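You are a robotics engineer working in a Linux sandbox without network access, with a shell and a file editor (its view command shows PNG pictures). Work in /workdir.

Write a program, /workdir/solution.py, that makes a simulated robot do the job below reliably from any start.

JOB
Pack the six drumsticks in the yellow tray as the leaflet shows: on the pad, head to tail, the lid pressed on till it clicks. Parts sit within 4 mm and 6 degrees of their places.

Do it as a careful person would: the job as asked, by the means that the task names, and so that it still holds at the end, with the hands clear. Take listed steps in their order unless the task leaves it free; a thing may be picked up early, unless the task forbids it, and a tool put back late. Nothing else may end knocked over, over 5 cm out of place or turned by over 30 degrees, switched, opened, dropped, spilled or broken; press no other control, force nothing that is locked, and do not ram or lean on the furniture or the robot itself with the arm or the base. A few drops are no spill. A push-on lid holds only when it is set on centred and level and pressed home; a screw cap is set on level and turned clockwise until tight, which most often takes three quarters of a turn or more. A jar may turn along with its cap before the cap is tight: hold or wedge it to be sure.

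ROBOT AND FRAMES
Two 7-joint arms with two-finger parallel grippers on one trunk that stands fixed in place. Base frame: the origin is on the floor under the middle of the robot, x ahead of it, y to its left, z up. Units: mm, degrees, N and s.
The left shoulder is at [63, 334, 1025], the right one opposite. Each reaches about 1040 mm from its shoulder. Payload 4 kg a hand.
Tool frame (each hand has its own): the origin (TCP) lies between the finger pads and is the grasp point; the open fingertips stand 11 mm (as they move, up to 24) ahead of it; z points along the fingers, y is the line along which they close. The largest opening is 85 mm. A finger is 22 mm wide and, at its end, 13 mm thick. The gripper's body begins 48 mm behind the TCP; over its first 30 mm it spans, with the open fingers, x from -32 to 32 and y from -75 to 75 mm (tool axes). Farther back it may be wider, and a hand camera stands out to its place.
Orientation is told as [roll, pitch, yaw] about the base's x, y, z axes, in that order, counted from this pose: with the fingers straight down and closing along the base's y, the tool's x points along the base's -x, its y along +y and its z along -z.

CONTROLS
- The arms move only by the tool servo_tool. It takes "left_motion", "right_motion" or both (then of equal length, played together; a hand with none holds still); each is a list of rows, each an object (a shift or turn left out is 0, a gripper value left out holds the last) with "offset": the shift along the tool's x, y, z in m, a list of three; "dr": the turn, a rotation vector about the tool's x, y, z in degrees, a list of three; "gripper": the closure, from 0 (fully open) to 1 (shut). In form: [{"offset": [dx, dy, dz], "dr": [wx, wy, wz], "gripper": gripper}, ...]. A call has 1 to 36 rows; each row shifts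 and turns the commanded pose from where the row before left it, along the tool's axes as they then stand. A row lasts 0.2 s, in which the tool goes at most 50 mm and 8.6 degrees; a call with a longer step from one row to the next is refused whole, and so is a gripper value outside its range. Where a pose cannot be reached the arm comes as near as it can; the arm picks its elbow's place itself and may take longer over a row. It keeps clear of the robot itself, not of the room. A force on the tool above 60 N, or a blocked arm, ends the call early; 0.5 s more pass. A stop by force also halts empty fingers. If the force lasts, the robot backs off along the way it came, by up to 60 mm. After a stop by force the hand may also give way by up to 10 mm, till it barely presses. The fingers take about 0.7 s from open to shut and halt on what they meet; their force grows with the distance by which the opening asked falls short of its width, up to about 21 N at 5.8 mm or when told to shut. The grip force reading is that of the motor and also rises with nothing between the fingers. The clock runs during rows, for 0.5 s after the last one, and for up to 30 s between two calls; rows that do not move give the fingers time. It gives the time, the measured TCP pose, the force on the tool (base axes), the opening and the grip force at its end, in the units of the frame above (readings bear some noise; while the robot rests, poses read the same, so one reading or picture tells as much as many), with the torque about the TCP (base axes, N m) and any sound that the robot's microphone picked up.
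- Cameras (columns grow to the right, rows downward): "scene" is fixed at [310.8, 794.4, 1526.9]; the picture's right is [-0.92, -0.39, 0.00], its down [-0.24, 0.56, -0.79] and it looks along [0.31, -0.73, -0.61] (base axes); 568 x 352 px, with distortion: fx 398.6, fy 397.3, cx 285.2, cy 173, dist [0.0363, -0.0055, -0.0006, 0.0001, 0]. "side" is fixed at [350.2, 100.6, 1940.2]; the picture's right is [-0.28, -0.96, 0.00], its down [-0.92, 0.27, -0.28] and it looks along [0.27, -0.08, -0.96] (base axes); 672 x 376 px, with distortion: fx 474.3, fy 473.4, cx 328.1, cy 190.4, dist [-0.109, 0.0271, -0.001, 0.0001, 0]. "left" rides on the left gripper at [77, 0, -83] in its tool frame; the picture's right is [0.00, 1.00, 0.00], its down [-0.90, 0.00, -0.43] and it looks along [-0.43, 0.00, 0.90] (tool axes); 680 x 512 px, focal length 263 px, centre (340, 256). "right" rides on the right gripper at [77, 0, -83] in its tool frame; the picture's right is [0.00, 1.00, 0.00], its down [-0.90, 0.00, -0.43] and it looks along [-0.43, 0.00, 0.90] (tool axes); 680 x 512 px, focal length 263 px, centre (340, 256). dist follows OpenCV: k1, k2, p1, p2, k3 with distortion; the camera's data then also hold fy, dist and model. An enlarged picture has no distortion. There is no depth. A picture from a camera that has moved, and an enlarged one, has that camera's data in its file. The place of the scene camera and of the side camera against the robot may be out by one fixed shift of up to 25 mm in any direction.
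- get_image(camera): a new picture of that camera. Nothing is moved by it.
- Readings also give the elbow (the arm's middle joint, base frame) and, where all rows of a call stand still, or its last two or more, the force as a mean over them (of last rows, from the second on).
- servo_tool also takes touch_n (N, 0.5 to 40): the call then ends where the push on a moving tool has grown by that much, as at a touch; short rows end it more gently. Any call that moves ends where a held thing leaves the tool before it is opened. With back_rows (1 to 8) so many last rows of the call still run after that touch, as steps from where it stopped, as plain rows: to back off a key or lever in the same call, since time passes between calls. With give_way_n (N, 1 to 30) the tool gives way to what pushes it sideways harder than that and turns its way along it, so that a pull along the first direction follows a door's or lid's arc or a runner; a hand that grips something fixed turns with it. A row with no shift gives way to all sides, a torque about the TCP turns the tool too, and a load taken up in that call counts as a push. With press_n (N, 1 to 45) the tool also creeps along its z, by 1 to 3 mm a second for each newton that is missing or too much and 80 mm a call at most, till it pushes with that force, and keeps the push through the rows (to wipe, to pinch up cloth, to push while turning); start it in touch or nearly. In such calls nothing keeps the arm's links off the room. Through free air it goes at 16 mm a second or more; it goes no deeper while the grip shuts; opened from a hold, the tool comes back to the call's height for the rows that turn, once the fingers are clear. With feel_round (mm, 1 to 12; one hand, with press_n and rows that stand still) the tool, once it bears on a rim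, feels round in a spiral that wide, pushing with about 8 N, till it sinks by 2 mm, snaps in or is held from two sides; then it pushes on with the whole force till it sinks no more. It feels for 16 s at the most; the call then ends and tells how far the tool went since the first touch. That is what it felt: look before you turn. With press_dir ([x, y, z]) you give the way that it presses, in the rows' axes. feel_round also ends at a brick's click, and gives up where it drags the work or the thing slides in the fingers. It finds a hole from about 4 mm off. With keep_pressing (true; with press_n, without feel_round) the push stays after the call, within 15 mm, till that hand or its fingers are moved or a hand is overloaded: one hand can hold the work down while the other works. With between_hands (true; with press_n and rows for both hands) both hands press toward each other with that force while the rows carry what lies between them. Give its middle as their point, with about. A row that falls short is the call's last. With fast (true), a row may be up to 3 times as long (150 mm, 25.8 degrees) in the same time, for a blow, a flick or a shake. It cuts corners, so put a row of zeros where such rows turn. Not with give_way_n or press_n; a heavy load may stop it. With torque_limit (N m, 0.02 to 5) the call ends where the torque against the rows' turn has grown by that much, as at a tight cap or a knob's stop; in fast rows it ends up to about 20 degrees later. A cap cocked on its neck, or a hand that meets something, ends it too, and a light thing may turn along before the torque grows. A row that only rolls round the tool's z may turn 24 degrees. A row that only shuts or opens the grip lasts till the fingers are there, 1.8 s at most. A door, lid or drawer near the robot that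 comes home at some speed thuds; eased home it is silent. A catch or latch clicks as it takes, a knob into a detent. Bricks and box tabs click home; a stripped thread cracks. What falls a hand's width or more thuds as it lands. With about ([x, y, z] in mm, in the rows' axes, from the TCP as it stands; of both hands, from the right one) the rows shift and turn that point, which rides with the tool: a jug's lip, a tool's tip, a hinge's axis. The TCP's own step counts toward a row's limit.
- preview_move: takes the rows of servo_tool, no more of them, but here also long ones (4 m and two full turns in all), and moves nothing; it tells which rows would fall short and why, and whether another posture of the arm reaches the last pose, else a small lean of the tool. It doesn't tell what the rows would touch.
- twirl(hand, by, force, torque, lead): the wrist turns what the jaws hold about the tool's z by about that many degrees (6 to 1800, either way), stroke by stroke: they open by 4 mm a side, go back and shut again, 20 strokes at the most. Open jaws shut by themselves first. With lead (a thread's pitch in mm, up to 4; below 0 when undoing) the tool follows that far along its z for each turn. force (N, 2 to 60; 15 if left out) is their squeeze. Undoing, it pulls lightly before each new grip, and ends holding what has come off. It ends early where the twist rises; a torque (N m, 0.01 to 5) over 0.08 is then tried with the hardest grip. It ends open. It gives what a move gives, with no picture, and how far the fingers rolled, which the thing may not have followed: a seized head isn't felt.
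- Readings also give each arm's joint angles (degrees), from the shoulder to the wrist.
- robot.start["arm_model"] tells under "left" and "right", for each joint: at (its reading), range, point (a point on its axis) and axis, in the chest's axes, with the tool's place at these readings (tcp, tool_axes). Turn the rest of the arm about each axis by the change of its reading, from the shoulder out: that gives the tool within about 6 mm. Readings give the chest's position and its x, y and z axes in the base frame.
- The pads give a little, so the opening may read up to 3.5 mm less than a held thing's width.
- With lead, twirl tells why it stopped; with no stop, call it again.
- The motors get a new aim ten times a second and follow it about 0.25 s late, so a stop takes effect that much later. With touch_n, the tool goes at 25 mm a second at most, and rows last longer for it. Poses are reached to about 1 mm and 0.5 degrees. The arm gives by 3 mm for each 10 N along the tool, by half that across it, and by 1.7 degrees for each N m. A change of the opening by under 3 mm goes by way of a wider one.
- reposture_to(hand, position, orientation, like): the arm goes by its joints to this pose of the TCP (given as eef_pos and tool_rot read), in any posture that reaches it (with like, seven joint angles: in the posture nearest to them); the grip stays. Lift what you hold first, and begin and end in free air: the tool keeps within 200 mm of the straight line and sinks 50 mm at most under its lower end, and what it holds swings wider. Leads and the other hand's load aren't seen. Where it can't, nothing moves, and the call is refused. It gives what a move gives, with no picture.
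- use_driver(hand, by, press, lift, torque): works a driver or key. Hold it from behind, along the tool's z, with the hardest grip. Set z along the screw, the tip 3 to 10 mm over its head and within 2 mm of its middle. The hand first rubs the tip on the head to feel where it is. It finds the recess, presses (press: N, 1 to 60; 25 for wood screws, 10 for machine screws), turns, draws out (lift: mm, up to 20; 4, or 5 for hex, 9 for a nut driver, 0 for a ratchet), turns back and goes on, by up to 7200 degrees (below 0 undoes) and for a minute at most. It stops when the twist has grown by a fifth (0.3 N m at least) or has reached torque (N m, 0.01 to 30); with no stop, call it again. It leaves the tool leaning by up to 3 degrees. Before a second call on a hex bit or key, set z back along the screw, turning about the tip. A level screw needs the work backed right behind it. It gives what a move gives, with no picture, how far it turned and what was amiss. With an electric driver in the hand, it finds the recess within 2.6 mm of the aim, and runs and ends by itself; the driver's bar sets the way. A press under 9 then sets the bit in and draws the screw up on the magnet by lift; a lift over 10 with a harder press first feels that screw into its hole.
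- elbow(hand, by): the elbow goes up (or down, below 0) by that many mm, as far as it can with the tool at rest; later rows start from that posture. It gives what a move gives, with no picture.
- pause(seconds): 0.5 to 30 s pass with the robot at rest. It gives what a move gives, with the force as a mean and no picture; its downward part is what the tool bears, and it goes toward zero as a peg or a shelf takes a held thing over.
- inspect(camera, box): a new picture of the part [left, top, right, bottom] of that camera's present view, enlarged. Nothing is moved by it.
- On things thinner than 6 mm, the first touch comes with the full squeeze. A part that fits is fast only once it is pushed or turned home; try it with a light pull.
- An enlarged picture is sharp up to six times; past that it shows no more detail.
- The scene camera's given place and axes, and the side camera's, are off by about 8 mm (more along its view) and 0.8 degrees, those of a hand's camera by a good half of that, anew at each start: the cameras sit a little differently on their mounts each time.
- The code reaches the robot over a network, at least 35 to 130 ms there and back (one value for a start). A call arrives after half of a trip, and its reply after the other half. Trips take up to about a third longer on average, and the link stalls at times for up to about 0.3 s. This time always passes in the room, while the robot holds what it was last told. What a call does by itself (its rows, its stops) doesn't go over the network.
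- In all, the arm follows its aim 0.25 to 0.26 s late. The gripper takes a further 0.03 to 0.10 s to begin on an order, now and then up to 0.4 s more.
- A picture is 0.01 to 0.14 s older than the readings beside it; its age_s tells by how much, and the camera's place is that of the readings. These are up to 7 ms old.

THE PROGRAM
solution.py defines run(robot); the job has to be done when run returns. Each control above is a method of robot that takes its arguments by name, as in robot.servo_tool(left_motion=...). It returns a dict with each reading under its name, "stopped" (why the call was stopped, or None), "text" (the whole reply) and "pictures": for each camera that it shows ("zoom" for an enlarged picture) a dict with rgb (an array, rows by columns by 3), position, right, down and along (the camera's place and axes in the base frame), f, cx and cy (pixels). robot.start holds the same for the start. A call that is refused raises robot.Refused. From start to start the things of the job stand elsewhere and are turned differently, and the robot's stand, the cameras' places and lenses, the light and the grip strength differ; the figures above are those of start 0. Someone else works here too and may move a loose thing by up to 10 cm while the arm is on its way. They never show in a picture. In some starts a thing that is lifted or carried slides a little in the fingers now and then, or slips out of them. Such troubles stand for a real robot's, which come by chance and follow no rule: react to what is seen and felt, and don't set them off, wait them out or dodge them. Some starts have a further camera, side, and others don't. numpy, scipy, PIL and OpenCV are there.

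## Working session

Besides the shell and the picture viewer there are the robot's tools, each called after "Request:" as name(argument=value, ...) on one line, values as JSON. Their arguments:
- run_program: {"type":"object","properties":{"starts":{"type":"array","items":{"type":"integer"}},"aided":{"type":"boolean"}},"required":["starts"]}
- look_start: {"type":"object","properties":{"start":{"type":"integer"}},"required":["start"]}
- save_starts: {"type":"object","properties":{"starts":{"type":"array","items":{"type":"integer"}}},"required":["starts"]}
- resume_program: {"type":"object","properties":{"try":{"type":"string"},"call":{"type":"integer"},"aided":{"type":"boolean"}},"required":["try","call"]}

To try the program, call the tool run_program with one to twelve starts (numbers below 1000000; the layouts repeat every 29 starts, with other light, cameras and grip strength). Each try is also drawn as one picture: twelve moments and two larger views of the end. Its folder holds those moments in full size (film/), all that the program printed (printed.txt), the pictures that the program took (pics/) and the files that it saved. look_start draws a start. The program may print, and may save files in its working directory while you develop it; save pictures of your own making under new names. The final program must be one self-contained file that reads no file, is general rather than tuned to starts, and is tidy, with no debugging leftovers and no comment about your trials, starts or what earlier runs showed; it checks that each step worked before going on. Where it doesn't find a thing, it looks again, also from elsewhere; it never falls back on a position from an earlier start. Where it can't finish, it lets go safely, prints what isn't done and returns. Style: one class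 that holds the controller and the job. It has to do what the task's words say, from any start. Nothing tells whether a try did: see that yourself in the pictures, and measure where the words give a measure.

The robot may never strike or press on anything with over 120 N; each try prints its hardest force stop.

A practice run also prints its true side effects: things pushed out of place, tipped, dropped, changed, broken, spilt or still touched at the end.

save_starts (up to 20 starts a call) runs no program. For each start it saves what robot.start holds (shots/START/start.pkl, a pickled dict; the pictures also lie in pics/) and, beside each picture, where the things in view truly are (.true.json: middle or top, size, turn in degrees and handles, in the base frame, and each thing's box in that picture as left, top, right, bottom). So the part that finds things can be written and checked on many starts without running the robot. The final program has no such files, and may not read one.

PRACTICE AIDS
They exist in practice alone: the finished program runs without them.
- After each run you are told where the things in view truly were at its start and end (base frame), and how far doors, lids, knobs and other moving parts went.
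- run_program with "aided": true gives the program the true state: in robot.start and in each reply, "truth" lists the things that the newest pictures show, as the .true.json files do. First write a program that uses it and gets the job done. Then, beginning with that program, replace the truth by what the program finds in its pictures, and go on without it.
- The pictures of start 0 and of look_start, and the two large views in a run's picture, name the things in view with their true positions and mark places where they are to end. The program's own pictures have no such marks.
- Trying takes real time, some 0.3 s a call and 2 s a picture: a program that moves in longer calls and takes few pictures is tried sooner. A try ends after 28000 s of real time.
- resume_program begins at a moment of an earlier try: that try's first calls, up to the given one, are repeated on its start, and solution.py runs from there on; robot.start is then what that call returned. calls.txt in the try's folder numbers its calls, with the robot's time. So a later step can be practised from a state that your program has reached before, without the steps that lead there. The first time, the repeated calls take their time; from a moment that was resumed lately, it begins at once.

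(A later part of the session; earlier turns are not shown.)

```bash
cd /workdir && sed -n 420,900p dev/sol.py
```

```text
    @staticmethod
    def tints(rgb):
        """How much each pixel has each thing's colour, from 0 to 1."""
        r, g, b = rgb.transpose(2, 0, 1) / (rgb.max(2) + 10)
        white = rgb.min(2)
        values = {'tray': (np.minimum(r, g) - b - 0.12) / 0.25,
                  'pad': np.minimum(white / np.percentile(white, 97), (white / (rgb.max(2) + 10) - 0.45) / 0.2),
                  'lid': (r - np.maximum(g, b) - 0.25) / 0.25,
                  'drumstick': np.min([(r - b - 0.03) / 0.12, (r - g - 0.35 * (r - b)) / 0.03,
                                       (0.55 - r + g) / 0.1], axis=0)}
        return {kind: value.clip(0, 1).astype(np.float32) for kind, value in values.items()}

    def camera(self, picture):
        return frame(self.shift[picture.hand]) @ picture.given @ self.mount[picture.hand]

    def project(self, picture, points):
        """Pixels of points; those behind the camera land far outside the picture."""
        local = moved(inv(self.camera(picture)), points)
        pixels = picture.f * local[..., :2] / np.maximum(local[..., 2:], 1) + picture.centre
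        return np.where(local[..., 2:] > 1, pixels.clip(-9000, 9000), -9000).astype(np.float32)

    def cover(self, picture, points):
        """Masks the part of a picture that a body with these corners hides."""
        hull = cv2.convexHull(self.project(picture, points).round().astype(np.int32))
        cv2.fillConvexPoly(picture.clear, hull, 0)
        cv2.polylines(picture.clear, [hull], True, 0, 3)

    @staticmethod
    def outline(kind, eye):
        """A thing's outline as seen from a point in its frame: points, normals and edge colours."""
        if kind == 'drumstick':
            facing = (SKIN_NORMALS * (SKIN - eye)).sum(-1)
            both = np.dstack([SKIN, SKIN_NORMALS])
            found = []
            for a, b in ((np.s_[:-1], np.s_[1:]), (np.s_[:, :-1], np.s_[:, 1:])):
                turns = facing[a] * facing[b] < 0
                share = facing[a][turns] / (facing[a][turns] - facing[b][turns])
                found.append(both[a][turns] + share[:, None] * (both[b][turns] - both[a][turns]))
            found = np.vstack(found)
            return found[:, :3], unit(found[:, 3:]), np.tile(SKIN_EDGE, (len(found), 1))
        if kind == 'lid':
            x, y = np.divide(LABEL, 2)
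            top, line, corner = LID[2], y - STRIPE, 2
            edges = [((-x, line), (-x, -y), WHITE_EDGE), ((-x, -y), (x, -y), WHITE_EDGE),
                     ((x, -y), (x, line), WHITE_EDGE), ((x, line), (x, y), RED_EDGE),
                     ((x, y), (-x, y), RED_EDGE), ((-x, y), (-x, line), RED_EDGE),
                     ((-x, line), (x, line), RED_EDGE)]
        else:
            size, colour, corner = (TRAY, YELLOW_EDGE, 14) if kind == 'tray' else (PAD, WHITE_EDGE, 3)
            x, y, top = np.divide(size, (2, 2, 1))
            corners = [(-x, -y), (x, -y), (x, y), (-x, y)]
            edges = [(corners[side - 1], corners[side], colour) for side in range(4)]
        points, normals, colours = [], [], []
        for start, end, colour in edges:
            start, end = np.r_[start, top], np.r_[end, top]
            length, along = norm(end - start), unit(end - start)
            if kind == 'tray' and (eye - start) @ np.cross(along, UP) > 0:
                start[2] = top / 2
            stations = np.linspace(corner, length - corner, int(8 + length / 8))
            points.append(start + np.outer(stations, along))
            normals += [unit(np.cross(along, eye - start))] * len(stations)
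            colours += [colour] * len(stations)
        return np.vstack(points), np.array(normals), np.array(colours)

    def trace(self, kind, pose, pictures, offsets):
        """For the outline's points in view: the edge strength at offsets across the outline,
        how a step of the pose shifts them, how exact they are and the tint inside them.
        Also the share in view."""
        traces, in_view = [], 0
        for picture in pictures:
            eye = (inv(pose) @ self.camera(picture))[:3, 3]
            points, normals, colours = self.outline(kind, eye)
            pixels = self.project(picture, moved(pose, points[:, None] + offsets[:, None] * normals[:, None]))
            clear = cv2.remap(picture.clear, pixels, None, cv2.INTER_LINEAR) > 0.99
            shown = clear[:, len(offsets) // 2]
            if shown.mean() < 0.2:
                continue
            grain = norm(points - eye, axis=1) / picture.f
            blur = max(0.8 * np.median(grain) / TRACE_STEP, 1)
            values = cv2.remap(picture.channels, pixels, None, cv2.INTER_LINEAR, None, cv2.BORDER_REPLICATE)
            fall = -4 * blur * ndimage.gaussian_filter1d(values, blur, axis=1, order=1, mode='nearest')
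            strength = (fall[..., :5] * colours[:, None]).max(2)
            slack = 0.3 + 0.7 * grain
            if kind == 'tray':
                # Shade inside the tray dims its yellow without paling it. Where the camera sees
                # a wall from outside, the outline may lie anywhere between its top and its foot.
                strength = np.minimum(strength, 500 * fall[..., 5])
                slack += 18 * np.maximum(-normals[:, 2], 0)
            strength = strength.clip(0) * clear
            levers = np.hstack([normals, np.radians(np.cross(points, normals))])
            tint = cv2.remap(picture.tints[kind], pixels[:, :1], None, cv2.INTER_LINEAR)[:, 0]
            traces.append((strength[shown], levers[shown], slack[shown], tint[shown]))
            in_view = max(in_view, shown.mean())
        return [np.concatenate(column) for column in zip(*traces)], in_view

    def fit(self, kind, guess, pictures, spread):
        """The pose near the guess whose outline lies best on the pictures' edges, with the share
        of the outline that edges support and the weight of each of its degrees of freedom."""
        result = Record(pose=guess, support=0, in_view=0)
        for search in (1, 0.4, 0):
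            middle = int((4 + 2 * search * (spread[:3].max() + spread[3:].max())) / TRACE_STEP)
            offsets = np.arange(-middle, middle + 1) * TRACE_STEP
            traces, in_view = self.trace(kind, result.pose, pictures, offsets)
            if not traces:
                return Record(pose=guess, support=0, in_view=0)
            strength, levers, slack, tint = traces
            peaks = strength >= ndimage.maximum_filter1d(strength, 5, axis=1)
            edges = peaks * strength ** 2 / (strength ** 2 + 12 ** 2)
            strayed = gap(guess, result.pose)
            step = self.best_step(edges, levers, search, strayed, spread) if search else np.zeros(6)
            for width in (3, 3, 2.5, 2, 2, 1.5, 1.5, 1.5):
                misses = (offsets - (levers @ step)[:, None]) / (width * slack[:, None])
                pull = edges * np.exp(-0.5 * misses ** 2)
                weights = OUTLINE_TRUST[kind] * pull.max(1) / slack ** 2
                weight = levers.T @ (weights[:, None] * levers)
                step = np.linalg.solve(weight + np.diag(spread ** -2.0),
                                       levers.T @ (weights * offsets[pull.argmax(1)]) - strayed / spread ** 2)
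            result = Record(pose=result.pose @ nudge(step), support=pull.max(1).mean(),
                            in_view=in_view, weight=weight)
        if kind in ('pad', 'drumstick'):
            result.support *= min(tint.mean() / 0.35, 1)
        return result

    def refit(self, kind, guess, pictures, spread, others=()):
        """Fits a thing that is most likely at the guess; other poses must fit clearly better."""
        best = self.fit(kind, guess, pictures, spread / 4)
        for starts, scale, enough in ((others, 0.4, 0.92), ((guess, *others), 1, 0.85), ((guess, *others), 2.5, 0.8)):
            if starts and best.support < enough:
                fit = max((self.fit(kind, start, pictures, spread * scale) for start in starts),
                          key=lambda fit: fit.support)
                best = fit if fit.support > best.support + 0.05 else best
        return best

    def locate(self, kind, guess, pictures, spread=LYING):
        """Fits a lying part, trying the ways in which it can rest."""
        pitch, roll = slopes(guess)
        if kind != 'drumstick':
            return self.refit(kind, self.level(guess) if max(abs(pitch), abs(roll)) < 4 else guess, pictures, spread)
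        upright = self.level(self.upright(guess)) if abs(pitch) < 4 else self.upright(guess)
        first, *others = (self.rolled(upright, angle) for angle in sorted(ROLLS, key=lambda angle: abs(angle - roll)))
        return self.refit(kind, first, pictures, spread, others)

    @staticmethod
    def level(pose):
        return flat(*pose[:3, 3], heading(pose[:, 0]))

    @staticmethod
    def rolled(pose, angle):
        return pose @ SPINE @ frame(rotation=turn((angle, 0, 0))) @ inv(SPINE)

    def upright(self, pose):
        return self.rolled(pose, -slopes(pose)[1])

    def laid_flat(self, pose):
        """A drumstick's pose if it lay level and upright with its head where it is."""
        level = self.level(self.upright(pose))
        return frame((pose @ SPINE - level @ SPINE)[:3, 3]) @ level

    def best_step(self, edges, levers, search, strayed, spread):
        """Tries many steps of a pose, ever closer to the best, for the one that meets most edges."""
        points, middle = np.arange(len(edges)), edges.shape[1] // 2
        steps = np.zeros((1, 6))
        for scale in (1, 0.4, 0.2, 0.1):
            jitter = self.random.normal(size=(1200, 6)) * spread * search * scale
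            steps = np.vstack([steps, np.resize(steps, jitter.shape) + jitter])
            width = max(middle * scale / 10, 2)
            field = ndimage.maximum_filter1d(edges, int(2 * width) | 1, axis=1)
            field = ndimage.gaussian_filter1d(field, width, axis=1)
            columns = np.rint(steps @ levers.T / TRACE_STEP + middle).astype(int).clip(0, 2 * middle)
            score = field[points, columns].mean(1) - 0.004 * (((strayed + steps) / spread) ** 2).sum(1)
            steps = steps[np.argsort(-score)[:20]]
        return steps[0]

    def spot(self, kind, picture, height):
        """Scores and rough poses of the places where a thing standing at this height may be."""
        cell = 3
        points, _, colours = self.outline(kind, np.array([0, 0, 1e4]))
        if kind == 'lid':
            points = points[colours @ RED_EDGE > 0]
        points = points[np.argsort(heading(points - points.mean(0)))]
        xs, ys = np.meshgrid(np.arange(330, 1050, cell), np.arange(-810, 810, cell))
        ground = np.dstack([xs, ys, np.full(xs.shape, height + points[:, 2].mean())])
        view = cv2.remap(picture.tints[kind] * picture.clear, self.project(picture, ground), None, cv2.INTER_LINEAR)
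        half = int(norm(points[:, :2], axis=1).max() / cell) + 5
        yaws, scores = np.arange(0, 360 if kind in ('drumstick', 'lid') else 180, 10), []
        for yaw in yaws:
            shape = np.zeros((2 * half + 1, 2 * half + 1), np.uint8)
            corners = moved(flat(0, 0, 0, yaw), points)[:, :2] / cell + half
            cv2.fillPoly(shape, [np.rint(corners).astype(np.int32)], 1)
            inside = shape - cv2.erode(shape, np.ones((15, 15)))
            around = cv2.dilate(shape, np.ones((7, 7))) - shape
            scores.append(cv2.filter2D(view, -1, inside / inside.sum() - around / around.sum(),
                                       borderType=cv2.BORDER_CONSTANT))
        best, turned = np.max(scores, axis=0), np.argmax(scores, axis=0)
        peaks = (best >= ndimage.maximum_filter(best, 11)) & (best > 0.15)
        return [(score, flat(x, y, height, yaw))
                for score, x, y, yaw in zip(best[peaks], xs[peaks], ys[peaks], yaws[turned[peaks]])]

    def find(self, kind, pictures, heights, known=(), wanted=1):
        """Fits of up to so many things of this kind that aren't known yet, the surest first."""
        hints = [hint for picture, height in product(pictures, heights)
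                 for hint in self.spot(kind, picture, height)
                 if self.room(hint[1], np.zeros((1, 3))) > 0]
        tried, fits, found = [], [], []
        for score, pose in sorted(hints, key=lambda hint: -hint[0]):
            plain = [fit.pose for fit in fits if fit.merit > 0.95]
            if len(tried) == 50 or len(plain) == wanted:
                break
            if self.among(pose, tried, 10) or self.among(pose, [*known, *plain], 20):
                continue
            tried.append(pose)
            fit = self.fit(kind, pose, pictures, ROUGH)
            if kind != 'tray' and self.sure(fit, 0.45) and not self.among(fit.pose, [*known, *plain], 25):
                fit = self.locate(kind, fit.pose, pictures, FALLEN)
            if self.sure(fit, 0.7) and not self.among(fit.pose, [*known, *plain], 25):
                fit.merit = fit.support * min(fit.in_view / 0.8, 1) + score / 4
                fits.append(fit)
        for fit in sorted(fits, key=lambda fit: -fit.merit):
            if not self.among(fit.pose, [other.pose for other in found], 25):
                found.append(fit)
        return found[:wanted]

    @staticmethod
    def among(pose, poses, distance):
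        """Whether one of the poses lies near this one and along the same line."""
        return any(norm(pose[:3, 3] - other[:3, 3]) < distance and abs(pose[:3, 0] @ other[:3, 0]) > 0.95
                   for other in poses)

    @staticmethod
    def sure(fit, support=0.55):
        return fit.support > support and fit.in_view > 0.45

    def find_leaflet(self, pictures):
        """Finds the plane of the leaflet's face by matching its print between pictures."""
        sift, rays, cloud = cv2.SIFT_create(2000), [], [np.zeros((0, 3))]
        for picture in pictures:
            grey = picture.rgb.mean(2).astype(np.uint8)
            marks, looks = sift.detectAndCompute(grey, picture.clear.astype(np.uint8))
            pixels = (cv2.KeyPoint_convert(marks) - picture.centre) / picture.f
            camera = self.camera(picture)
            rays.append((camera[:3, 3], unit(np.c_[pixels, np.ones(len(marks))] @ camera[:3, :3].T), looks))
        for (eye, ways, looks), (other_eye, other_ways, other_looks) in zip(rays, rays[1:]):
            pairs = np.array([(best.queryIdx, best.trainIdx)
                              for best, second in cv2.BFMatcher().knnMatch(looks, other_looks, k=2)
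                              if best.distance < 0.8 * second.distance], int).reshape(-1, 2)
            a, b = ways[pairs[:, 0]], other_ways[pairs[:, 1]]
            across = np.cross(a, b)
            depth = (np.cross(other_eye - eye, b) * across).sum(1) / ((across ** 2).sum(1) + 1e-9)
            meet = (np.abs(unit(across) @ (other_eye - eye)) < 5) & (depth > 150) & (depth < 900)
            cloud.append(eye + depth[meet, None] * a[meet])
        cloud = np.vstack(cloud)
        cloud = cloud[cloud[:, 2] > self.counter + 20]
        if len(cloud) < 20:
            return False
        trios = cloud[self.random.integers(len(cloud), size=(2000, 3))]
        normals = unit(np.cross(trios[:, 1] - trios[:, 0], trios[:, 2] - trios[:, 0]))
        on_plane = np.abs(np.einsum('tpi,ti->tp', cloud - trios[:, :1], normals)) < 4
        face = cloud[on_plane[np.argmax(on_plane.sum(1) * (np.abs(normals[:, 0]) > 0.6))]]
        if len(face) < 15:
            return False
        axes = np.linalg.svd(face - face.mean(0), full_matrices=False)[2].T
        self.leaflet = frame(face.mean(0), axes * -np.sign(axes[0, 2]))
        return True

    # ------------------------------------------------------------------- knowing the scene

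    def sweep(self):
        """Pictures of the counter from a row of stations, which differ from sweep to sweep."""
        x, y, z = ((450, 0, 1130), (500, 70, 1080), (410, -60, 1160))[self.surveys % 3]
        self.surveys += 1
        pictures = []
        for hand, side in SIDES.items():
            self.make_way(hand)
            for station in (400, 230, 60)[::side]:
                self.travel(hand, frame((x + 60, side * (station + y), z), pointing(180, (0, -35))))
                pictures.append(self.look(hand))
        return pictures

    def vantages(self, hand, pose, size):
        """Tool poses from which the hand's camera sees the whole of a box from above."""
        count = 6000
        x, y, z = np.divide(size, (2, 2, 1))
        eyes = moved(pose, self.random.uniform((15 - x, 10 - y, 190), (x - 15, y - 10, 300), (count, 3)))
        axes = pointing(self.random.uniform(-180, 180, count), self.random.uniform(-35, 35, (count, 2)))
        poses = frame(eyes - axes @ CAMERA[:3, 3], axes)
        corners = moved(inv(poses @ CAMERA) @ pose, box((-x, x), (-y, y), (z,)))
        right, down = np.moveaxis(corners[..., :2] / corners[..., 2:], -1, 0)
        framed = ((np.abs(right) < 1.15) & (down > -0.85) & (down < 0.3)).all(1) & ((down < 0.1).sum(1) > 2)
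        return poses[framed & (self.effort(hand, poses) < 7) & (poses[:, 2, 3] > self.counter + 115)]

    def views(self, hand, pose, size, count=2):
        """Pictures of a box from above, one after the other and each from somewhere else."""
        poses = self.vantages(hand, pose, size)
        if len(poses) < 5:
            hand = self.other(hand)
            poses = self.vantages(hand, pose, size)
        eyes = (poses @ CAMERA)[:, :3, 3]
        costs = norm(eyes - pose[:3, 3] - 170 * UP, axis=1)
        for _ in range(min(count, len(poses))):
            self.make_way(hand)
            best = np.argmin(costs + np.abs(self.posture(hand, poses).roll - self.roll(hand)) / 2)
            costs += 3 * np.maximum(90 - norm((eyes - eyes[best])[:, :2], axis=1), 0)
            self.travel(hand, poses[best])
            yield self.look(hand)

    def calibrate(self, hand):
        """Finds how the camera sits on its mount, by views of the tray from many sides."""
        self.make_way(hand)
        poses = self.vantages(hand, self.tray, TRAY)
        if len(poses) < 6:
            return False
        traits = np.hstack([poses[:, :3, :3].reshape(-1, 9), poses[:, :3, 3] / 150])
        chosen = [0]
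        for _ in range(6):
            chosen.append(norm(traits[:, None] - traits[chosen], axis=2).min(1).argmax())
        poses = poses[chosen[1:]]
        views = []
        for pose in poses[np.argsort(self.posture(hand, poses).roll)]:
            self.travel(hand, pose)
            picture = self.look(hand)
            fit = self.fit('tray', self.tray, [picture], np.array([8, 8, 8, 1, 1, 2]))
            if not self.sure(fit, 0.8):
                fit = max([fit] + self.find('tray', [picture], COUNTER_HEIGHTS), key=lambda fit: fit.support)
            if not self.sure(fit, 0.8):
                continue
            if not near(fit.pose, self.tray, 30, 6):
                views.clear()
            self.tray = flat(*fit.pose[:3, 3], heading(fit.pose[:, 0]))
            views.append((picture.given, inv(self.camera(picture)) @ fit.pose,
                          np.linalg.cholesky(fit.weight + 1e-6 * np.eye(6)).T))
        if len(views) < 5:
            return False

        def misfit(values):
            mount, tray = nudge(values[:6]), flat(*values[6:])
            return np.concatenate([root @ gap(given @ mount @ seen, tray) for given, seen, root in views]
                                  + [values[:6] / (8, 8, 8, 1, 1, 1)])

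        best = least_squares(misfit, np.r_[np.zeros(6), self.tray[:3, 3], heading(self.tray[:, 0])])
        if norm(best.fun) > 15:
            return False
        self.mount[hand], self.tray = nudge(best.x[:6]), flat(*best.x[6:])
        self.counter = self.tray[2, 3]
        return True

    def track_tray(self, picture, seek=True):
        """Measures the tray anew; if it isn't where it was, seeks it in the whole picture."""
        fit = self.refit('tray', self.tray, [picture], STANDING)
        if seek and not self.sure(fit, 0.65):
            fit = max([fit] + self.find('tray', [picture], [self.counter]), key=lambda fit: fit.support)
        if fit.support < 0.5:
            return False
        step = gap(self.tray, self.standing(fit.pose))
        if not seek or norm(step) < 5:
            step *= np.diag(fit.weight) > 4     # only the directions that the picture shows well
        self.tray = self.tray @ nudge(step)
        return True

    def standing(self, tray):
        """The tray's pose on the counter, with the same end called its front as before."""
        before = heading(self.tray[:, 0])
        return flat(*tray[:2, 3], self.counter, before + wrap(2 * (heading(tray[:, 0]) - before)) / 2)

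    def places(self, kind):
        return [self.tray @ STEPS[index].place for index in self.packed if STEPS[index].kind == kind]

    def take_stock(self, kind, pictures, heights=(8,)):
        """Brings the list of loose parts up to date, as far as the pictures show them."""
        seen, unseen, wanted = [], [], len(self.open_steps(kind))
        for pose in self.loose[kind]:
            fit = self.locate(kind, pose, pictures)
            if fit.in_view < 0.7:
                unseen.append(pose)
            elif self.sure(fit, 0.7) and not self.among(fit.pose, seen + self.places(kind), 20):
                seen.append(fit.pose)
        known = seen + [pose for pose in unseen if not self.among(pose, seen, 25)]
        if len(known) < wanted:
            fits = self.find(kind, pictures, self.counter + np.array(heights),
                             known + self.places(kind), wanted - len(known))
            known += [fit.pose for fit in fits]
        self.loose[kind] = known[:wanted]

    def seek(self, hand, kind, point):
        """Looks for a part that fell or went missing near this point."""
        pictures = list(self.views(hand, flat(*point[:2], self.counter, 0), (170, 170, 30)))
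        self.take_stock(kind, pictures, heights=(4, 18, 32))

    def survey(self, kind):
        """Looks over the whole counter for the tray and the loose parts of one kind."""
        pictures = self.sweep()
        for fit in self.find('tray', pictures, [self.counter]):
            if not near(fit.pose, self.tray, 5):
                self.tray = self.standing(fit.pose)
        self.take_stock(kind, pictures, heights=(4, 24))

    def get_bearings(self):
        """Finds the tray and the leaflet, calibrates both cameras and finds the parts."""
        for _ in range(3):
            pictures = self.sweep()
            trays = [fit for picture in pictures for fit in self.find('tray', [picture], COUNTER_HEIGHTS)]
            if not trays:
                continue
            tray = max(trays, key=lambda fit: fit.support * fit.in_view).pose
            self.tray, self.counter = flat(*tray[:3, 3], heading(tray[:, 0])), tray[2, 3]
            if not self.find_leaflet(pictures):
                continue
            seen = {}
            for hand in ('right', 'left'):
                if self.calibrate(hand) or self.calibrate(hand):
                    seen[hand] = self.tray[:3, 3]
            if len(seen) == 2:
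                apart = seen['left'] - seen['right']
                self.shift['right'] = apart if norm(apart) < 4 else apart * UP
                self.find_leaflet(pictures)
                for kind in PARTS:
                    self.take_stock(kind, pictures)
                return True
        return False

    def refind(self, kind, pose, picture):
        """Measures a loose part anew and puts the list right; None if it isn't there."""
        self.loose[kind] = others = [other for other in self.loose[kind] if other is not pose]
        fit = self.locate(kind, pose, [picture])
        if self.sure(fit, 0.6) and not self.among(fit.pose, others + self.places(kind), 20):
            others.append(fit.pose)
            return fit.pose
        self.take_stock(kind, [picture])
        self.lost_at = pose[:3, 3]
        return None

    def review(self, hand):
        """Looks into the tray and notes which of the parts put there sit in their places."""
        indices = [index for index in range(min(self.begun, len(STEPS) - 1)) if index or self.begun == 1]
        pictures, fits = [], {}
        for picture in self.views(hand, self.tray, TRAY):
            before = self.tray
            if not self.track_tray(picture):
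                continue
            pictures = pictures + [picture] if near(before, self.tray, 2) else [picture]
            fits = {index: self.locate(STEPS[index].kind, self.tray @ STEPS[index].place, pictures)
                    for index in indices}
            if all(self.in_place(index, fit) for index, fit in fits.items()):
                break
        self.packed -= set(fits)
        self.packed |= {index for index, fit in fits.items() if self.in_place(index, fit)}
        for index, fit in fits.items():
            kind = STEPS[index].kind
            if self.sure(fit, 0.5 if index in self.packed else 0.65):
                self.loose[kind] = [pose for pose in self.loose[kind] if not self.among(pose, [fit.pose], 20)]
                if not self.among(fit.pose, self.places(kind), 15):
                    self.loose[kind].append(fit.pose)
        return bool(pictures)

    def in_place(self, index, fit):
        kind, place = STEPS[index].kind, self.tray @ STEPS[index].place
        return (self.sure(fit, 0.5) and near(place, fit.pose, *PARTS[kind].tolerance)
                and (kind != 'pad' or self.jut(fit.pose, place).max() < PLAY - 0.4))

    # ---------------------------------------------------------------------------- planning

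    def open_steps(self, kind):
        return [index for index, step in enumerate(STEPS) if step.kind == kind and index not in self.packed]

    def things(self, but=None):
        """The kinds and poses of the tray and of all parts but one."""
        return [('tray', self.tray), *(('drumstick', pose) for pose in self.places('drumstick')),
                *((kind, pose) for kind in PARTS for pose in self.loose[kind] if pose is not but)]

    def relief(self, things):
        """A function that gives the height of these things, or of the counter, at points."""
        def cells(points):
            return tuple(np.moveaxis((points[..., :2] / 2 + (0, 450)).clip(0, 899).astype(int), -1, 0))

        points = np.vstack([moved(pose, SURFACES[kind]) for kind, pose in things])
        heights = np.full((900, 900), self.counter)
        np.maximum.at(heights, cells(points), points[:, 2])
        heights = cv2.dilate(heights, np.ones((3, 3)))
        return lambda points: heights[cells(points)]

    def overlaps(self, kind, pose, relief, share=0.1):
```

```bash
cd /workdir && sed -n 900,1380p dev/sol.py
```

```text
    def overlaps(self, kind, pose, relief, share=0.1):
        """Whether, seen from above, more than this share of a part lies over the relief's things."""
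        return (relief(moved(pose, SURFACES[kind])) > self.counter).mean() > share

    def over_tray(self, kind, pose):
        return self.overlaps(kind, pose, self.relief([('tray', self.tray)]), 0.05)

    @staticmethod
    def headroom(tools, opening, relief):
        """How much higher the tool must be for its fingers to clear the relief."""
        across = np.outer((1, -1), opening / 2 + np.array([1, 5, 9])).ravel()
        points = moved(tools, box((-9, -3, 3, 9), across, fingertip(opening) - np.array([0, 10, 20])))
        return (relief(points) - points[..., 2]).max(-1).clip(0)

    @staticmethod
    def grasps(kind):
        """The tool's poses in a part's frame that hold it, and what each costs."""
        part = PARTS[kind]
        choices = [(*hold, flip, pitch, roll) for hold in part.holds
                   for flip, pitch, roll in box((0, 180), part.pitches, part.rolls)]
        holds, (flip, pitch, roll) = np.array(choices)[:, :3], np.array(choices)[:, 3:].T
        axes = pointing(flip, np.c_[roll, pitch])
        uphill = np.clip(20 * axes[:, 2, :1], -6, 6) * axes[..., 0]
        positions = holds + uphill - (fingertip(part.width) - part.bite) * axes[..., 2]
        costs = norm(holds - part.holds[0], axis=1) / 2
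        if kind == 'drumstick':
            # The camera sees it best from over its head, unless the head then hides the knob.
            costs += np.where(flip, 4, 3 * np.maximum(-pitch - 10, 0))
        return frame(positions, axes), costs

    def options(self, kind, pose, targets, extra=0):
        """The best ways in which one hand can carry a part from this pose to one of the targets."""
        grasps, costs = self.grasps(kind)
        jobs = []
        for hand, target, way in product(SIDES, targets, (0,) if kind == 'drumstick' else (0, 180)):
            target = target @ flat(0, 0, 0, way)
            stops = np.array([raised(end, height) @ grasps for end in (pose, target) for height in (0, LIFT)])
            pitch, roll = np.moveaxis(slopes(stops), -1, 0)
            totals = (costs + extra + (np.abs(pitch) + np.abs(roll) + 0.15 * roll ** 2).mean(0)
                      + self.effort(hand, stops).max(0) + 4 * (hand in self.parked))
            jobs += [Job(kind, hand, pose, grasps[best], target, totals[best])
                     for best in np.argsort(totals)[:4] if np.isfinite(totals[best])]
        return jobs

    def least_cost(self, kind, pose, target):
        return min([job.cost for job in self.options(kind, pose, [target])], default=np.inf)

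    def jobs(self, kind, pose, targets, as_it_lies=False):
        """The options for a part, counting what lies beside it and the grasps that failed before.
        A drumstick may be carried as it lies, gripped as if it lay flat."""
        shape = self.laid_flat(pose) if as_it_lies else pose
        part, tools, tilt = PARTS[kind], shape @ self.grasps(kind)[0], inv(shape) @ pose
        relief = self.relief(self.things(but=pose))
        lift = np.maximum(*(self.headroom(tools, opening, relief) for opening in (part.width, part.opening)))
        extra = 2 * lift + 100 * (lift > part.spare + 1)
        for miss in self.misses:
            apart = norm(tools[:, :3, 3] - miss[:3, 3], axis=1)
            extra += 60 * (apart < 40 if kind == 'pad' else (apart < 12) & (tools[:, :3, 2] @ miss[:3, 2] > 0.99))
        return [replace(job, pose=pose, grasp=inv(tilt) @ job.grasp, target=job.target @ tilt)
                for job in self.options(kind, shape, targets, extra)]

    def lies_flat(self, pose):
        return abs(slopes(pose)[0]) < 5 and self.upright(pose)[2, 3] < self.counter + TRAY_FLOOR + 5

    def free_rests(self, kind, pose=None):
        """The places outside the tray where a part can be put down the right way up."""
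        rests = list(self.rests[kind])
        if kind == 'drumstick':
            if pose is not None and self.lies_flat(pose):
                rests.append(self.laid_flat(pose))
            rests += [rest @ flat(0, 0, 0, 180) for rest in rests]
        relief = self.relief(self.things(but=pose))
        return [rest for rest in rests if not self.overlaps(kind, rest, relief, 0.01)
                and (pose is None or not near(rest, pose, 15, 15))]

    def set_aside(self, kind, pose, rests=None):
        """The options for putting a part down at a rest: righted, or else as it lies."""
        rests = rests or self.free_rests(kind, pose)
        jobs = self.jobs(kind, pose, rests)
        if kind == 'drumstick' and norm(slopes(pose)) > 8:
            jobs += [replace(job, cost=job.cost + 2 * RELAY) for job in self.jobs(kind, pose, rests, True)]
        return jobs

    def on_floor(self, pose):
        return flat(*pose[:2, 3], self.counter + TRAY_FLOOR, heading(pose[:, 0]))

    @staticmethod
    def jut(pose, place):
        """How far each end of the pad sticks out of a place, sideways or lengthways."""
        ends = np.outer((-1, 1), (PAD[0] / 2, 0, 0))
        return (np.abs(moved(inv(place) @ pose, ends)) - np.abs(ends))[:, :2].max(1)

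    @staticmethod
    def standing_on(point, yaw, lean):
        """The tool's pose with its fingertips at this point, on either side of it."""
        return frame(point, turn((0, 0, yaw)) @ pointing(0, (0, lean))) @ frame((0, 0, -fingertip(STRADDLE)))

    def slides(self, pose, target, along=None):
        """The options for sliding the pad: under the fingertips or, this far along it, between them."""
        jobs = []
        for hand, yaw, lean in product(SIDES, (0, 180), range(-20, 21, 5)):
            if along is None:
                way, grasp = 'under', self.standing_on(PAD[2] * UP, yaw + 90, lean)
            else:
                way, grasp = 'between', self.standing_on((along, 0, 0), yaw, lean)
            cost = abs(lean) + self.effort(hand, target @ grasp) + 4 * (hand in self.parked)
            jobs.append(Job('pad', hand, pose, grasp, target, cost, sliding=way))
        return jobs

    def slides_home(self, pose, target):
        """The options for the pad inside the tray, where it lies too flat to be lifted: it goes
        between the fingertips where it sticks out of its recess and they have room beside it."""
        target = min((target @ flat(0, 0, 0, way) for way in (0, 180)), key=lambda end: norm(gap(pose, end)))
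        out = self.jut(pose, target) > PLAY
        along = 60 * (out @ (-1, 1))
        tool = self.on_floor(pose) @ self.standing_on((along, 0, 0), 0, 0)
        between = out.any() and self.headroom(tool, STRADDLE, self.relief([('tray', self.tray)])) < 3
        return [replace(job, place=inv(self.tray) @ target)
                for job in self.slides(pose, target, along if between else None)]

    def slides_clear(self, pose):
        """The options for drawing the pad away from what leaves the fingers no room beside it."""
        relief = self.relief(self.things(but=pose))
        ends = [frame(side * 25 * self.level(pose)[:3, 1]) @ pose for side in (1, -1)]
        end = min(ends, key=lambda end: (relief(moved(end, SURFACES['pad'])).mean(), norm((end - self.tray)[:2, 3])))
        return self.slides(pose, end)

    def routes_in(self, kind, pose, target):
        """The options for getting a part to the target: at once, or by way of a rest, as a
        drumstick must go that lies rolled or out of easy reach."""
        jobs, rolled = [], kind == 'drumstick' and abs(slopes(pose)[1]) > 15
        if not rolled:
            jobs = [replace(job, place=inv(self.tray) @ job.target) for job in self.jobs(kind, pose, [target])]
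        if kind == 'pad' and jobs and min(job.cost for job in jobs) > self.least_cost(kind, pose, target) + 55:
            return jobs + self.slides_clear(pose)
        if all(job.cost > RELAY for job in jobs):
            for rest in self.free_rests(kind, pose):
                onward = RELAY + min(self.least_cost(kind, rest, target), 200 if rolled else np.inf)
                jobs += [replace(job, cost=job.cost + onward) for job in self.set_aside(kind, pose, [rest])]
        return jobs

    def choose(self, index):
        """The next job: clearing what is in the step's way, else the easiest for the step that
        also leaves easy parts for the steps after it."""
        step = STEPS[index]
        target, poses = self.tray @ step.place, self.loose[step.kind]
        strays = [(kind, pose) for kind in PARTS for pose in self.loose[kind] if self.over_tray(kind, pose)]
        for kind, pose in sorted(strays, key=lambda stray: -stray[1][2, 3]):
            if kind != step.kind or kind == 'lid' or kind == 'drumstick' and not self.lies_flat(pose):
                return self.best(self.set_aside(kind, pose))
            if kind == 'pad' and pose[2, 3] < self.counter + TRAY_FLOOR + 3 and norm(slopes(pose)) < 7:
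                return self.best(self.slides_home(pose, target))
        slot = self.relief([(step.kind, target)])
        in_the_way = [pose for kind, pose in strays if self.overlaps(kind, pose, slot)]
        if len(in_the_way) > 1:
            return self.best(self.set_aside(step.kind, max(in_the_way, key=lambda pose: norm(gap(pose, target)))))
        later = [self.tray @ STEPS[other].place for other in self.open_steps(step.kind) if other != index]
        table = np.reshape([min(self.least_cost(step.kind, self.level(pose), place), 2 * RELAY)
                            for pose in poses for place in later], (len(poses), len(later)))
        jobs = []
        for row, pose in enumerate(poses):
            if not in_the_way or pose is in_the_way[0]:
                others = np.delete(table, row, axis=0)
                ahead = others[linear_sum_assignment(others)].sum()
                jobs += [replace(job, cost=job.cost + ahead) for job in self.routes_in(step.kind, pose, target)]
        return self.best(jobs)

    def best(self, jobs):
        """The cheapest job that the arm can follow, if need be after easing its posture."""
        jobs = sorted((job for job in jobs if np.isfinite(job.cost)), key=lambda job: job.cost)
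        for job in jobs[:6]:
            if self.rehearse(job):
                return job
        for hand in SIDES:
            self.park(hand)
        return next((job for job in jobs[:30] if self.rehearse(job)), None)

    def rehearse(self, job):
        """Asks the arm whether it can follow the whole job from its present posture."""
        hand = job.hand
        self.make_way(hand)
        start, take, give = self.tool(hand), job.pose @ job.grasp, job.target @ job.grasp
        over = raised(take, LIFT)
        fetch = self.route(hand, start, self.roll(hand), over, None)
        carry = self.route(hand, over, self.posture(hand, over).roll, raised(give, LIFT),
                           Record(kind=job.kind, held=inv(job.grasp)))
        return self.can_follow(hand, [*fetch[::-5][::-1], take, over, *carry[::-4][::-1], give])

    def reach_for(self, job, pose):
        """The tool's pose for taking a part: the job's grasp, or higher where things lie beside it."""
        part, tool = PARTS[job.kind], pose @ job.grasp
        lift = self.headroom(tool, part.width, self.relief(self.things(but=pose)))
        return raised(tool, min(lift, part.spare))

    def target(self, job):
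        return job.target if job.place is None else self.tray @ job.place

    def aim(self, job):
        """The tool's pose for letting go: the part level in its place, or as level as the arm
        allows, and no higher than the fingers need."""
        size, target = PARTS[job.kind].size, self.target(job)
        tilts = box(np.arange(-6, 7, 1.5), np.arange(-15, 16, 1.5), (0,))
        lifts = np.abs(np.radians(tilts[:, :2])) @ (size[1] / 2, size[0] / 2) + 0.5
        tools = target @ frame(np.outer(lifts, UP), turn(tilts)) @ inv(self.load.held)
        excess = np.maximum(self.strain(job.hand, raised(tools, CLOSE)) - 1.1, 0) * 30
        tool = tools[np.argmin(lifts + 10 * (excess + np.maximum(4 - self.room(tools), 0)))]
        drop = self.headroom(tool, self.opening(job.hand) + 2, self.relief(self.things()))
        return frame(drop * (UP + DRIFT * (job.kind == 'drumstick') * target[:3, 0])) @ tool

    def over(self, hand, tool):
        """The pose LIFT over a tool pose, leant outwards a little if the arm is too short for it."""
        outwards = np.cross(unit((tool[:3, 3] - SHOULDER * (1, SIDES[hand], 1)) * (1, 1, 0)), UP)
        poses = frame(tool[:3, 3] + LIFT * UP, turn(np.outer(np.arange(9), outwards)) @ tool[:3, :3])
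        return poses[np.argmin(np.maximum(self.posture(hand, poses).span, 728))]

    # ---------------------------------------------------------------------------- handling

    def withdraw(self, hand):
        self.glide(hand, self.over(hand, self.tool(hand)))

    def pick(self, job):
        """Takes the part and lifts it. False if it wasn't there or couldn't be gripped."""
        hand, kind, part = job.hand, job.kind, PARTS[job.kind]
        self.grip(hand, part.opening)
        if not self.travel(hand, self.over(hand, job.pose @ job.grasp)):
            self.misses.append(job.pose @ job.grasp)
            self.park(hand)
            return False
        pose = self.refind(kind, job.pose, self.look(hand))
        if pose is None or not near(pose, job.pose, 12, 10):
            return False
        tool = self.reach_for(job, pose)
        if self.glide(hand, raised(tool, 30), touch_n=5):
            self.settle(hand, tool)
        pose = self.refind(kind, pose, self.look(hand))
        leeway = (8, 4, 4, 7, 7, 7)
        if pose is not None and norm(gap(self.tool(hand), self.reach_for(job, pose)) / leeway) < 1:
            self.grip(hand, part.width - SQUEEZE)
            if self.fills_fingers(hand, kind):
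                self.loose[kind] = [other for other in self.loose[kind] if other is not pose]
                self.load = Record(kind=kind, held=inv(self.tool(hand)) @ pose)
                job.pose = pose
                self.note_rest(kind, pose)
            else:
                self.grip(hand, part.opening)
        if self.load is None:
            self.misses.append(tool)
        self.withdraw(hand)
        return self.load is not None

    def note_rest(self, kind, pose):
        """Keeps the place from which a part is taken, if parts can be put down there again."""
        rest = self.laid_flat(pose) if kind == 'drumstick' else self.level(pose)
        fit = self.lies_flat(pose) if kind == 'drumstick' else not self.rests[kind]
        if fit and not self.among(rest, self.rests[kind], 20):
            self.rests[kind].append(rest)

    def fills_fingers(self, hand, kind):
        return abs(self.opening(hand) - PARTS[kind].width) < SQUEEZE - 3.5

    def holding(self, hand):
        """Whether the part is still in the fingers; if not, notes where it was lost."""
        if self.load and self.opening(hand) < PARTS[self.load.kind].width - SQUEEZE + 2:
            self.grip(hand, PARTS[self.load.kind].width + 5)
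            self.lost_at, self.load = (self.tool(hand) @ self.load.held)[:3, 3], None
        return self.load is not None

    def check_load(self, job, seek=False):
        """Measures, in one picture, how the part sits in the fingers and where the tray is."""
        hand, kind = job.hand, job.kind
        if not self.holding(hand):
            return False
        picture = self.look(hand)
        fit = self.refit(kind, self.tool(hand) @ self.load.held, [picture], HELD)
        if not self.sure(fit, 0.5):
            return False
        self.load.held = inv(self.tool(hand)) @ fit.pose
        self.cover(picture, moved(fit.pose, self.outline(kind, (inv(fit.pose) @ self.camera(picture))[:3, 3])[0]))
        return job.place is None or self.track_tray(picture, seek)

    def lower(self, job):
        """Brings the part down to where it is let go, aiming anew on the way."""
        hand = job.hand
        if not self.glide(hand, raised(self.aim(job), 40), touch_n=5):
            return False
        for height in (CLOSE,) if job.kind == 'lid' else (CLOSE, 0):
            for _ in range(3):
                free = self.settle(hand, raised(self.aim(job), height), touch=3)
                if not self.check_load(job):
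                    return False
                goal = raised(self.aim(job), height)
                if not near(self.tool(hand), goal, 5, 6) or height and not free:
                    return False
                if not free or near(self.tool(hand), goal, 1.2, 1.5):
                    break
        return True

    def press(self, job):
        """Sets the lid on the tray and presses it till it clicks."""
        hand, seat = job.hand, self.aim(job)
        self.clicked = False
        self.glide(hand, raised(seat, -5), stride=2, touch_n=4)
        if not self.holding(hand) or not near(self.tool(hand), seat, 4):
            return False
        still = {f'{hand}_motion': [{}] * 8, 'press_dir': (-self.tool(hand)[2, :3]).tolist()}
        for force in (22, 30, 38):
            if not self.clicked:
                self.call('servo_tool', press_n=force, **still)
        self.call('servo_tool', press_n=1, **still)
        return self.clicked

    def let_go(self, hand):
        """Opens the fingers and lifts the hand; gives the pose in which the part was left."""
        pose = self.tool(hand) @ self.load.held
        self.grip(hand, self.opening(hand) + 9)
        self.load = None
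        self.withdraw(hand)
        return pose

    def deliver(self, job):
        """Puts the held part in its place in the tray. False if it slipped out or doesn't go in."""
        hand = job.hand
        for _ in range(3):
            if not self.holding(hand):
                break
            self.travel(hand, self.over(hand, self.aim(job)))
            if self.check_load(job, seek=True) and near(self.tool(hand), raised(self.aim(job), LIFT), 15, 15):
                if self.lower(job) and (job.kind != 'lid' or self.press(job)):
                    self.let_go(hand)
                    return True
                self.withdraw(hand)
        return False

    def set_down(self, job):
        """Sets what the hand still holds down at the job's target, going by touch."""
        hand = job.hand
        if self.holding(hand):
            self.travel(hand, self.over(hand, self.aim(job)))
        self.check_load(job)
        if self.holding(hand):
            tool = self.aim(job)
            if self.glide(hand, raised(tool, CLOSE), touch_n=4):
                self.glide(hand, raised(tool, -8), stride=2, touch_n=2.5)
        if self.holding(hand):
            pose = self.let_go(hand)
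            self.refind(job.kind, self.laid_flat(pose) if job.kind == 'drumstick' else pose, self.look(hand))

    def put_back(self, job):
        """Sets down a part that doesn't go in: where it came from, at a rest or, if the arm
        reaches none of these, right under the hand."""
        hand = job.hand
        if not self.holding(hand):
            return
        below = self.level(self.tool(hand) @ self.load.held)
        below[2, 3] = self.counter
        for target in (job.pose, *self.free_rests(job.kind), below):
            back = replace(job, target=target, place=None)
            give = self.aim(back)
            way = self.route(hand, self.tool(hand), self.roll(hand), self.over(hand, give), self.load)
            if self.room(give) > 0 and self.can_follow(hand, [*way[::-2][::-1], give]):
                break
        self.set_down(back)

    def slide(self, job):
        """Sets the fingertips down by touch, beside the pad or on it, and slides it."""
        def stand(pose):
            return (pose if job.sliding == 'under' else self.on_floor(pose)) @ job.grasp

        hand = job.hand
        self.grip(hand, STRADDLE)
        if not self.travel(hand, self.over(hand, stand(job.pose))):
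            self.park(hand)
            return
        picture = self.look(hand)
        pose = self.refind('pad', job.pose, picture)
        if pose is None or not near(pose, job.pose, 6, 10) or job.place is not None and not self.track_tray(picture):
            return
        if self.settle(hand, raised(stand(pose), 9), touch=3):
            self.glide(hand, raised(stand(pose), -5), stride=1, touch_n=1.5)
        shift = self.on_floor(self.target(job)) @ inv(self.on_floor(pose))
        if job.sliding == 'under':
            self.glide(hand, shift @ self.tool(hand), stride=1, press_n=3)
        elif near(self.tool(hand), stand(pose), 6.5):
            tool = raised(self.tool(hand), fingertip(PAD[1]) - fingertip(STRADDLE) + 0.6)
            self.glide(hand, tool)
            self.grip(hand, PAD[1] - 4)
            self.glide(hand, raised(tool, 1.3))
            self.glide(hand, shift @ raised(tool, 1.3), stride=2)
            self.grip(hand, STRADDLE)
        self.withdraw(hand)
        self.loose['pad'], self.misses, self.doubts = [], [], 0
        if job.place is None:
            self.refind('pad', shift @ pose, self.look(hand))

    # ----------------------------------------------------------------------------- the job

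    def missing(self, kind):
        return len(self.loose[kind]) < len(self.open_steps(kind))

    def forget(self, kind, pose):
        """Strikes a part off the list, so that it is sought afresh."""
        self.loose[kind] = [other for other in self.loose[kind] if norm((other - pose)[:3, 3]) > 35]
        self.lost_at, self.doubts = pose[:3, 3], 0

    def carry_out(self, job, index):
        """Does one job and looks at what came of it."""
        self.job, self.lost_at = job, None
        self.doubts += 1
        if job.sliding:
            self.begun = max(self.begun, 1)
            self.slide(job)
        elif self.pick(job):
            self.doubts = 0
            if job.place is None:
                self.set_down(job)
            else:
                self.begun = max(self.begun, index + 1)
                if self.deliver(job) and job.kind == 'lid':
                    self.packed.add(index)
                    return
                self.put_back(job)
        if self.doubts > 1 and self.lost_at is None:
            self.forget(job.kind, job.pose)
        if self.lost_at is not None and self.missing(job.kind):
            self.seek(job.hand, job.kind, self.lost_at)
        touched = [job.pose[:3, 3], self.tool(job.hand)[:3, 3]] + [self.lost_at] * (self.lost_at is not None)
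        covered = any(self.over_tray('lid', lid) for lid in self.loose['lid'])
        if not covered and min(norm((point - self.tray[:3, 3])[:2]) for point in touched) < 220:
            if not self.review(job.hand):
                self.survey(job.kind)
                self.review(job.hand)

    def pack(self):
        """Works through the leaflet's steps; returns what stood in the way, or None."""
        if not self.get_bearings():
            return 'the tray or the leaflet could not be measured'
        hand, searches, tries = 'right', 0, 0
        while len(self.packed) < len(STEPS):
            index = min(set(range(len(STEPS))) - self.packed)
            kind = STEPS[index].kind
            if tries == 45:
                return 'too many tries failed'
            job = None if self.missing(kind) and searches < 2 else self.choose(index)
            if job:
                hand, searches, tries = job.hand, 0, tries + 1
                self.carry_out(job, index)
                continue
            if searches == 5:
                return f'a {kind} is missing or out of reach'
            if searches % 2:
                self.survey(kind)
            else:
                self.review(hand)
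                self.seek(hand, kind, self.tray[:3, 3])
            searches += 1
        return None

    def run(self):
        try:
            trouble = self.pack()
        except self.robot.Refused as refusal:
            trouble = f'a move was refused ({refusal})'
        if self.load:
            self.put_back(self.job)
        for hand in sorted(SIDES, key=self.opening):
            self.park(hand)
        if trouble:
            left = [STEPS[index].kind for index in range(len(STEPS)) if index not in self.packed]
            print(f'Not finished: {trouble}. Still to do: {", ".join(left)}.')
        else:
            print('Six drumsticks are packed on the pad and the lid has clicked.')


def run(robot):
    Packer(robot).run()
```

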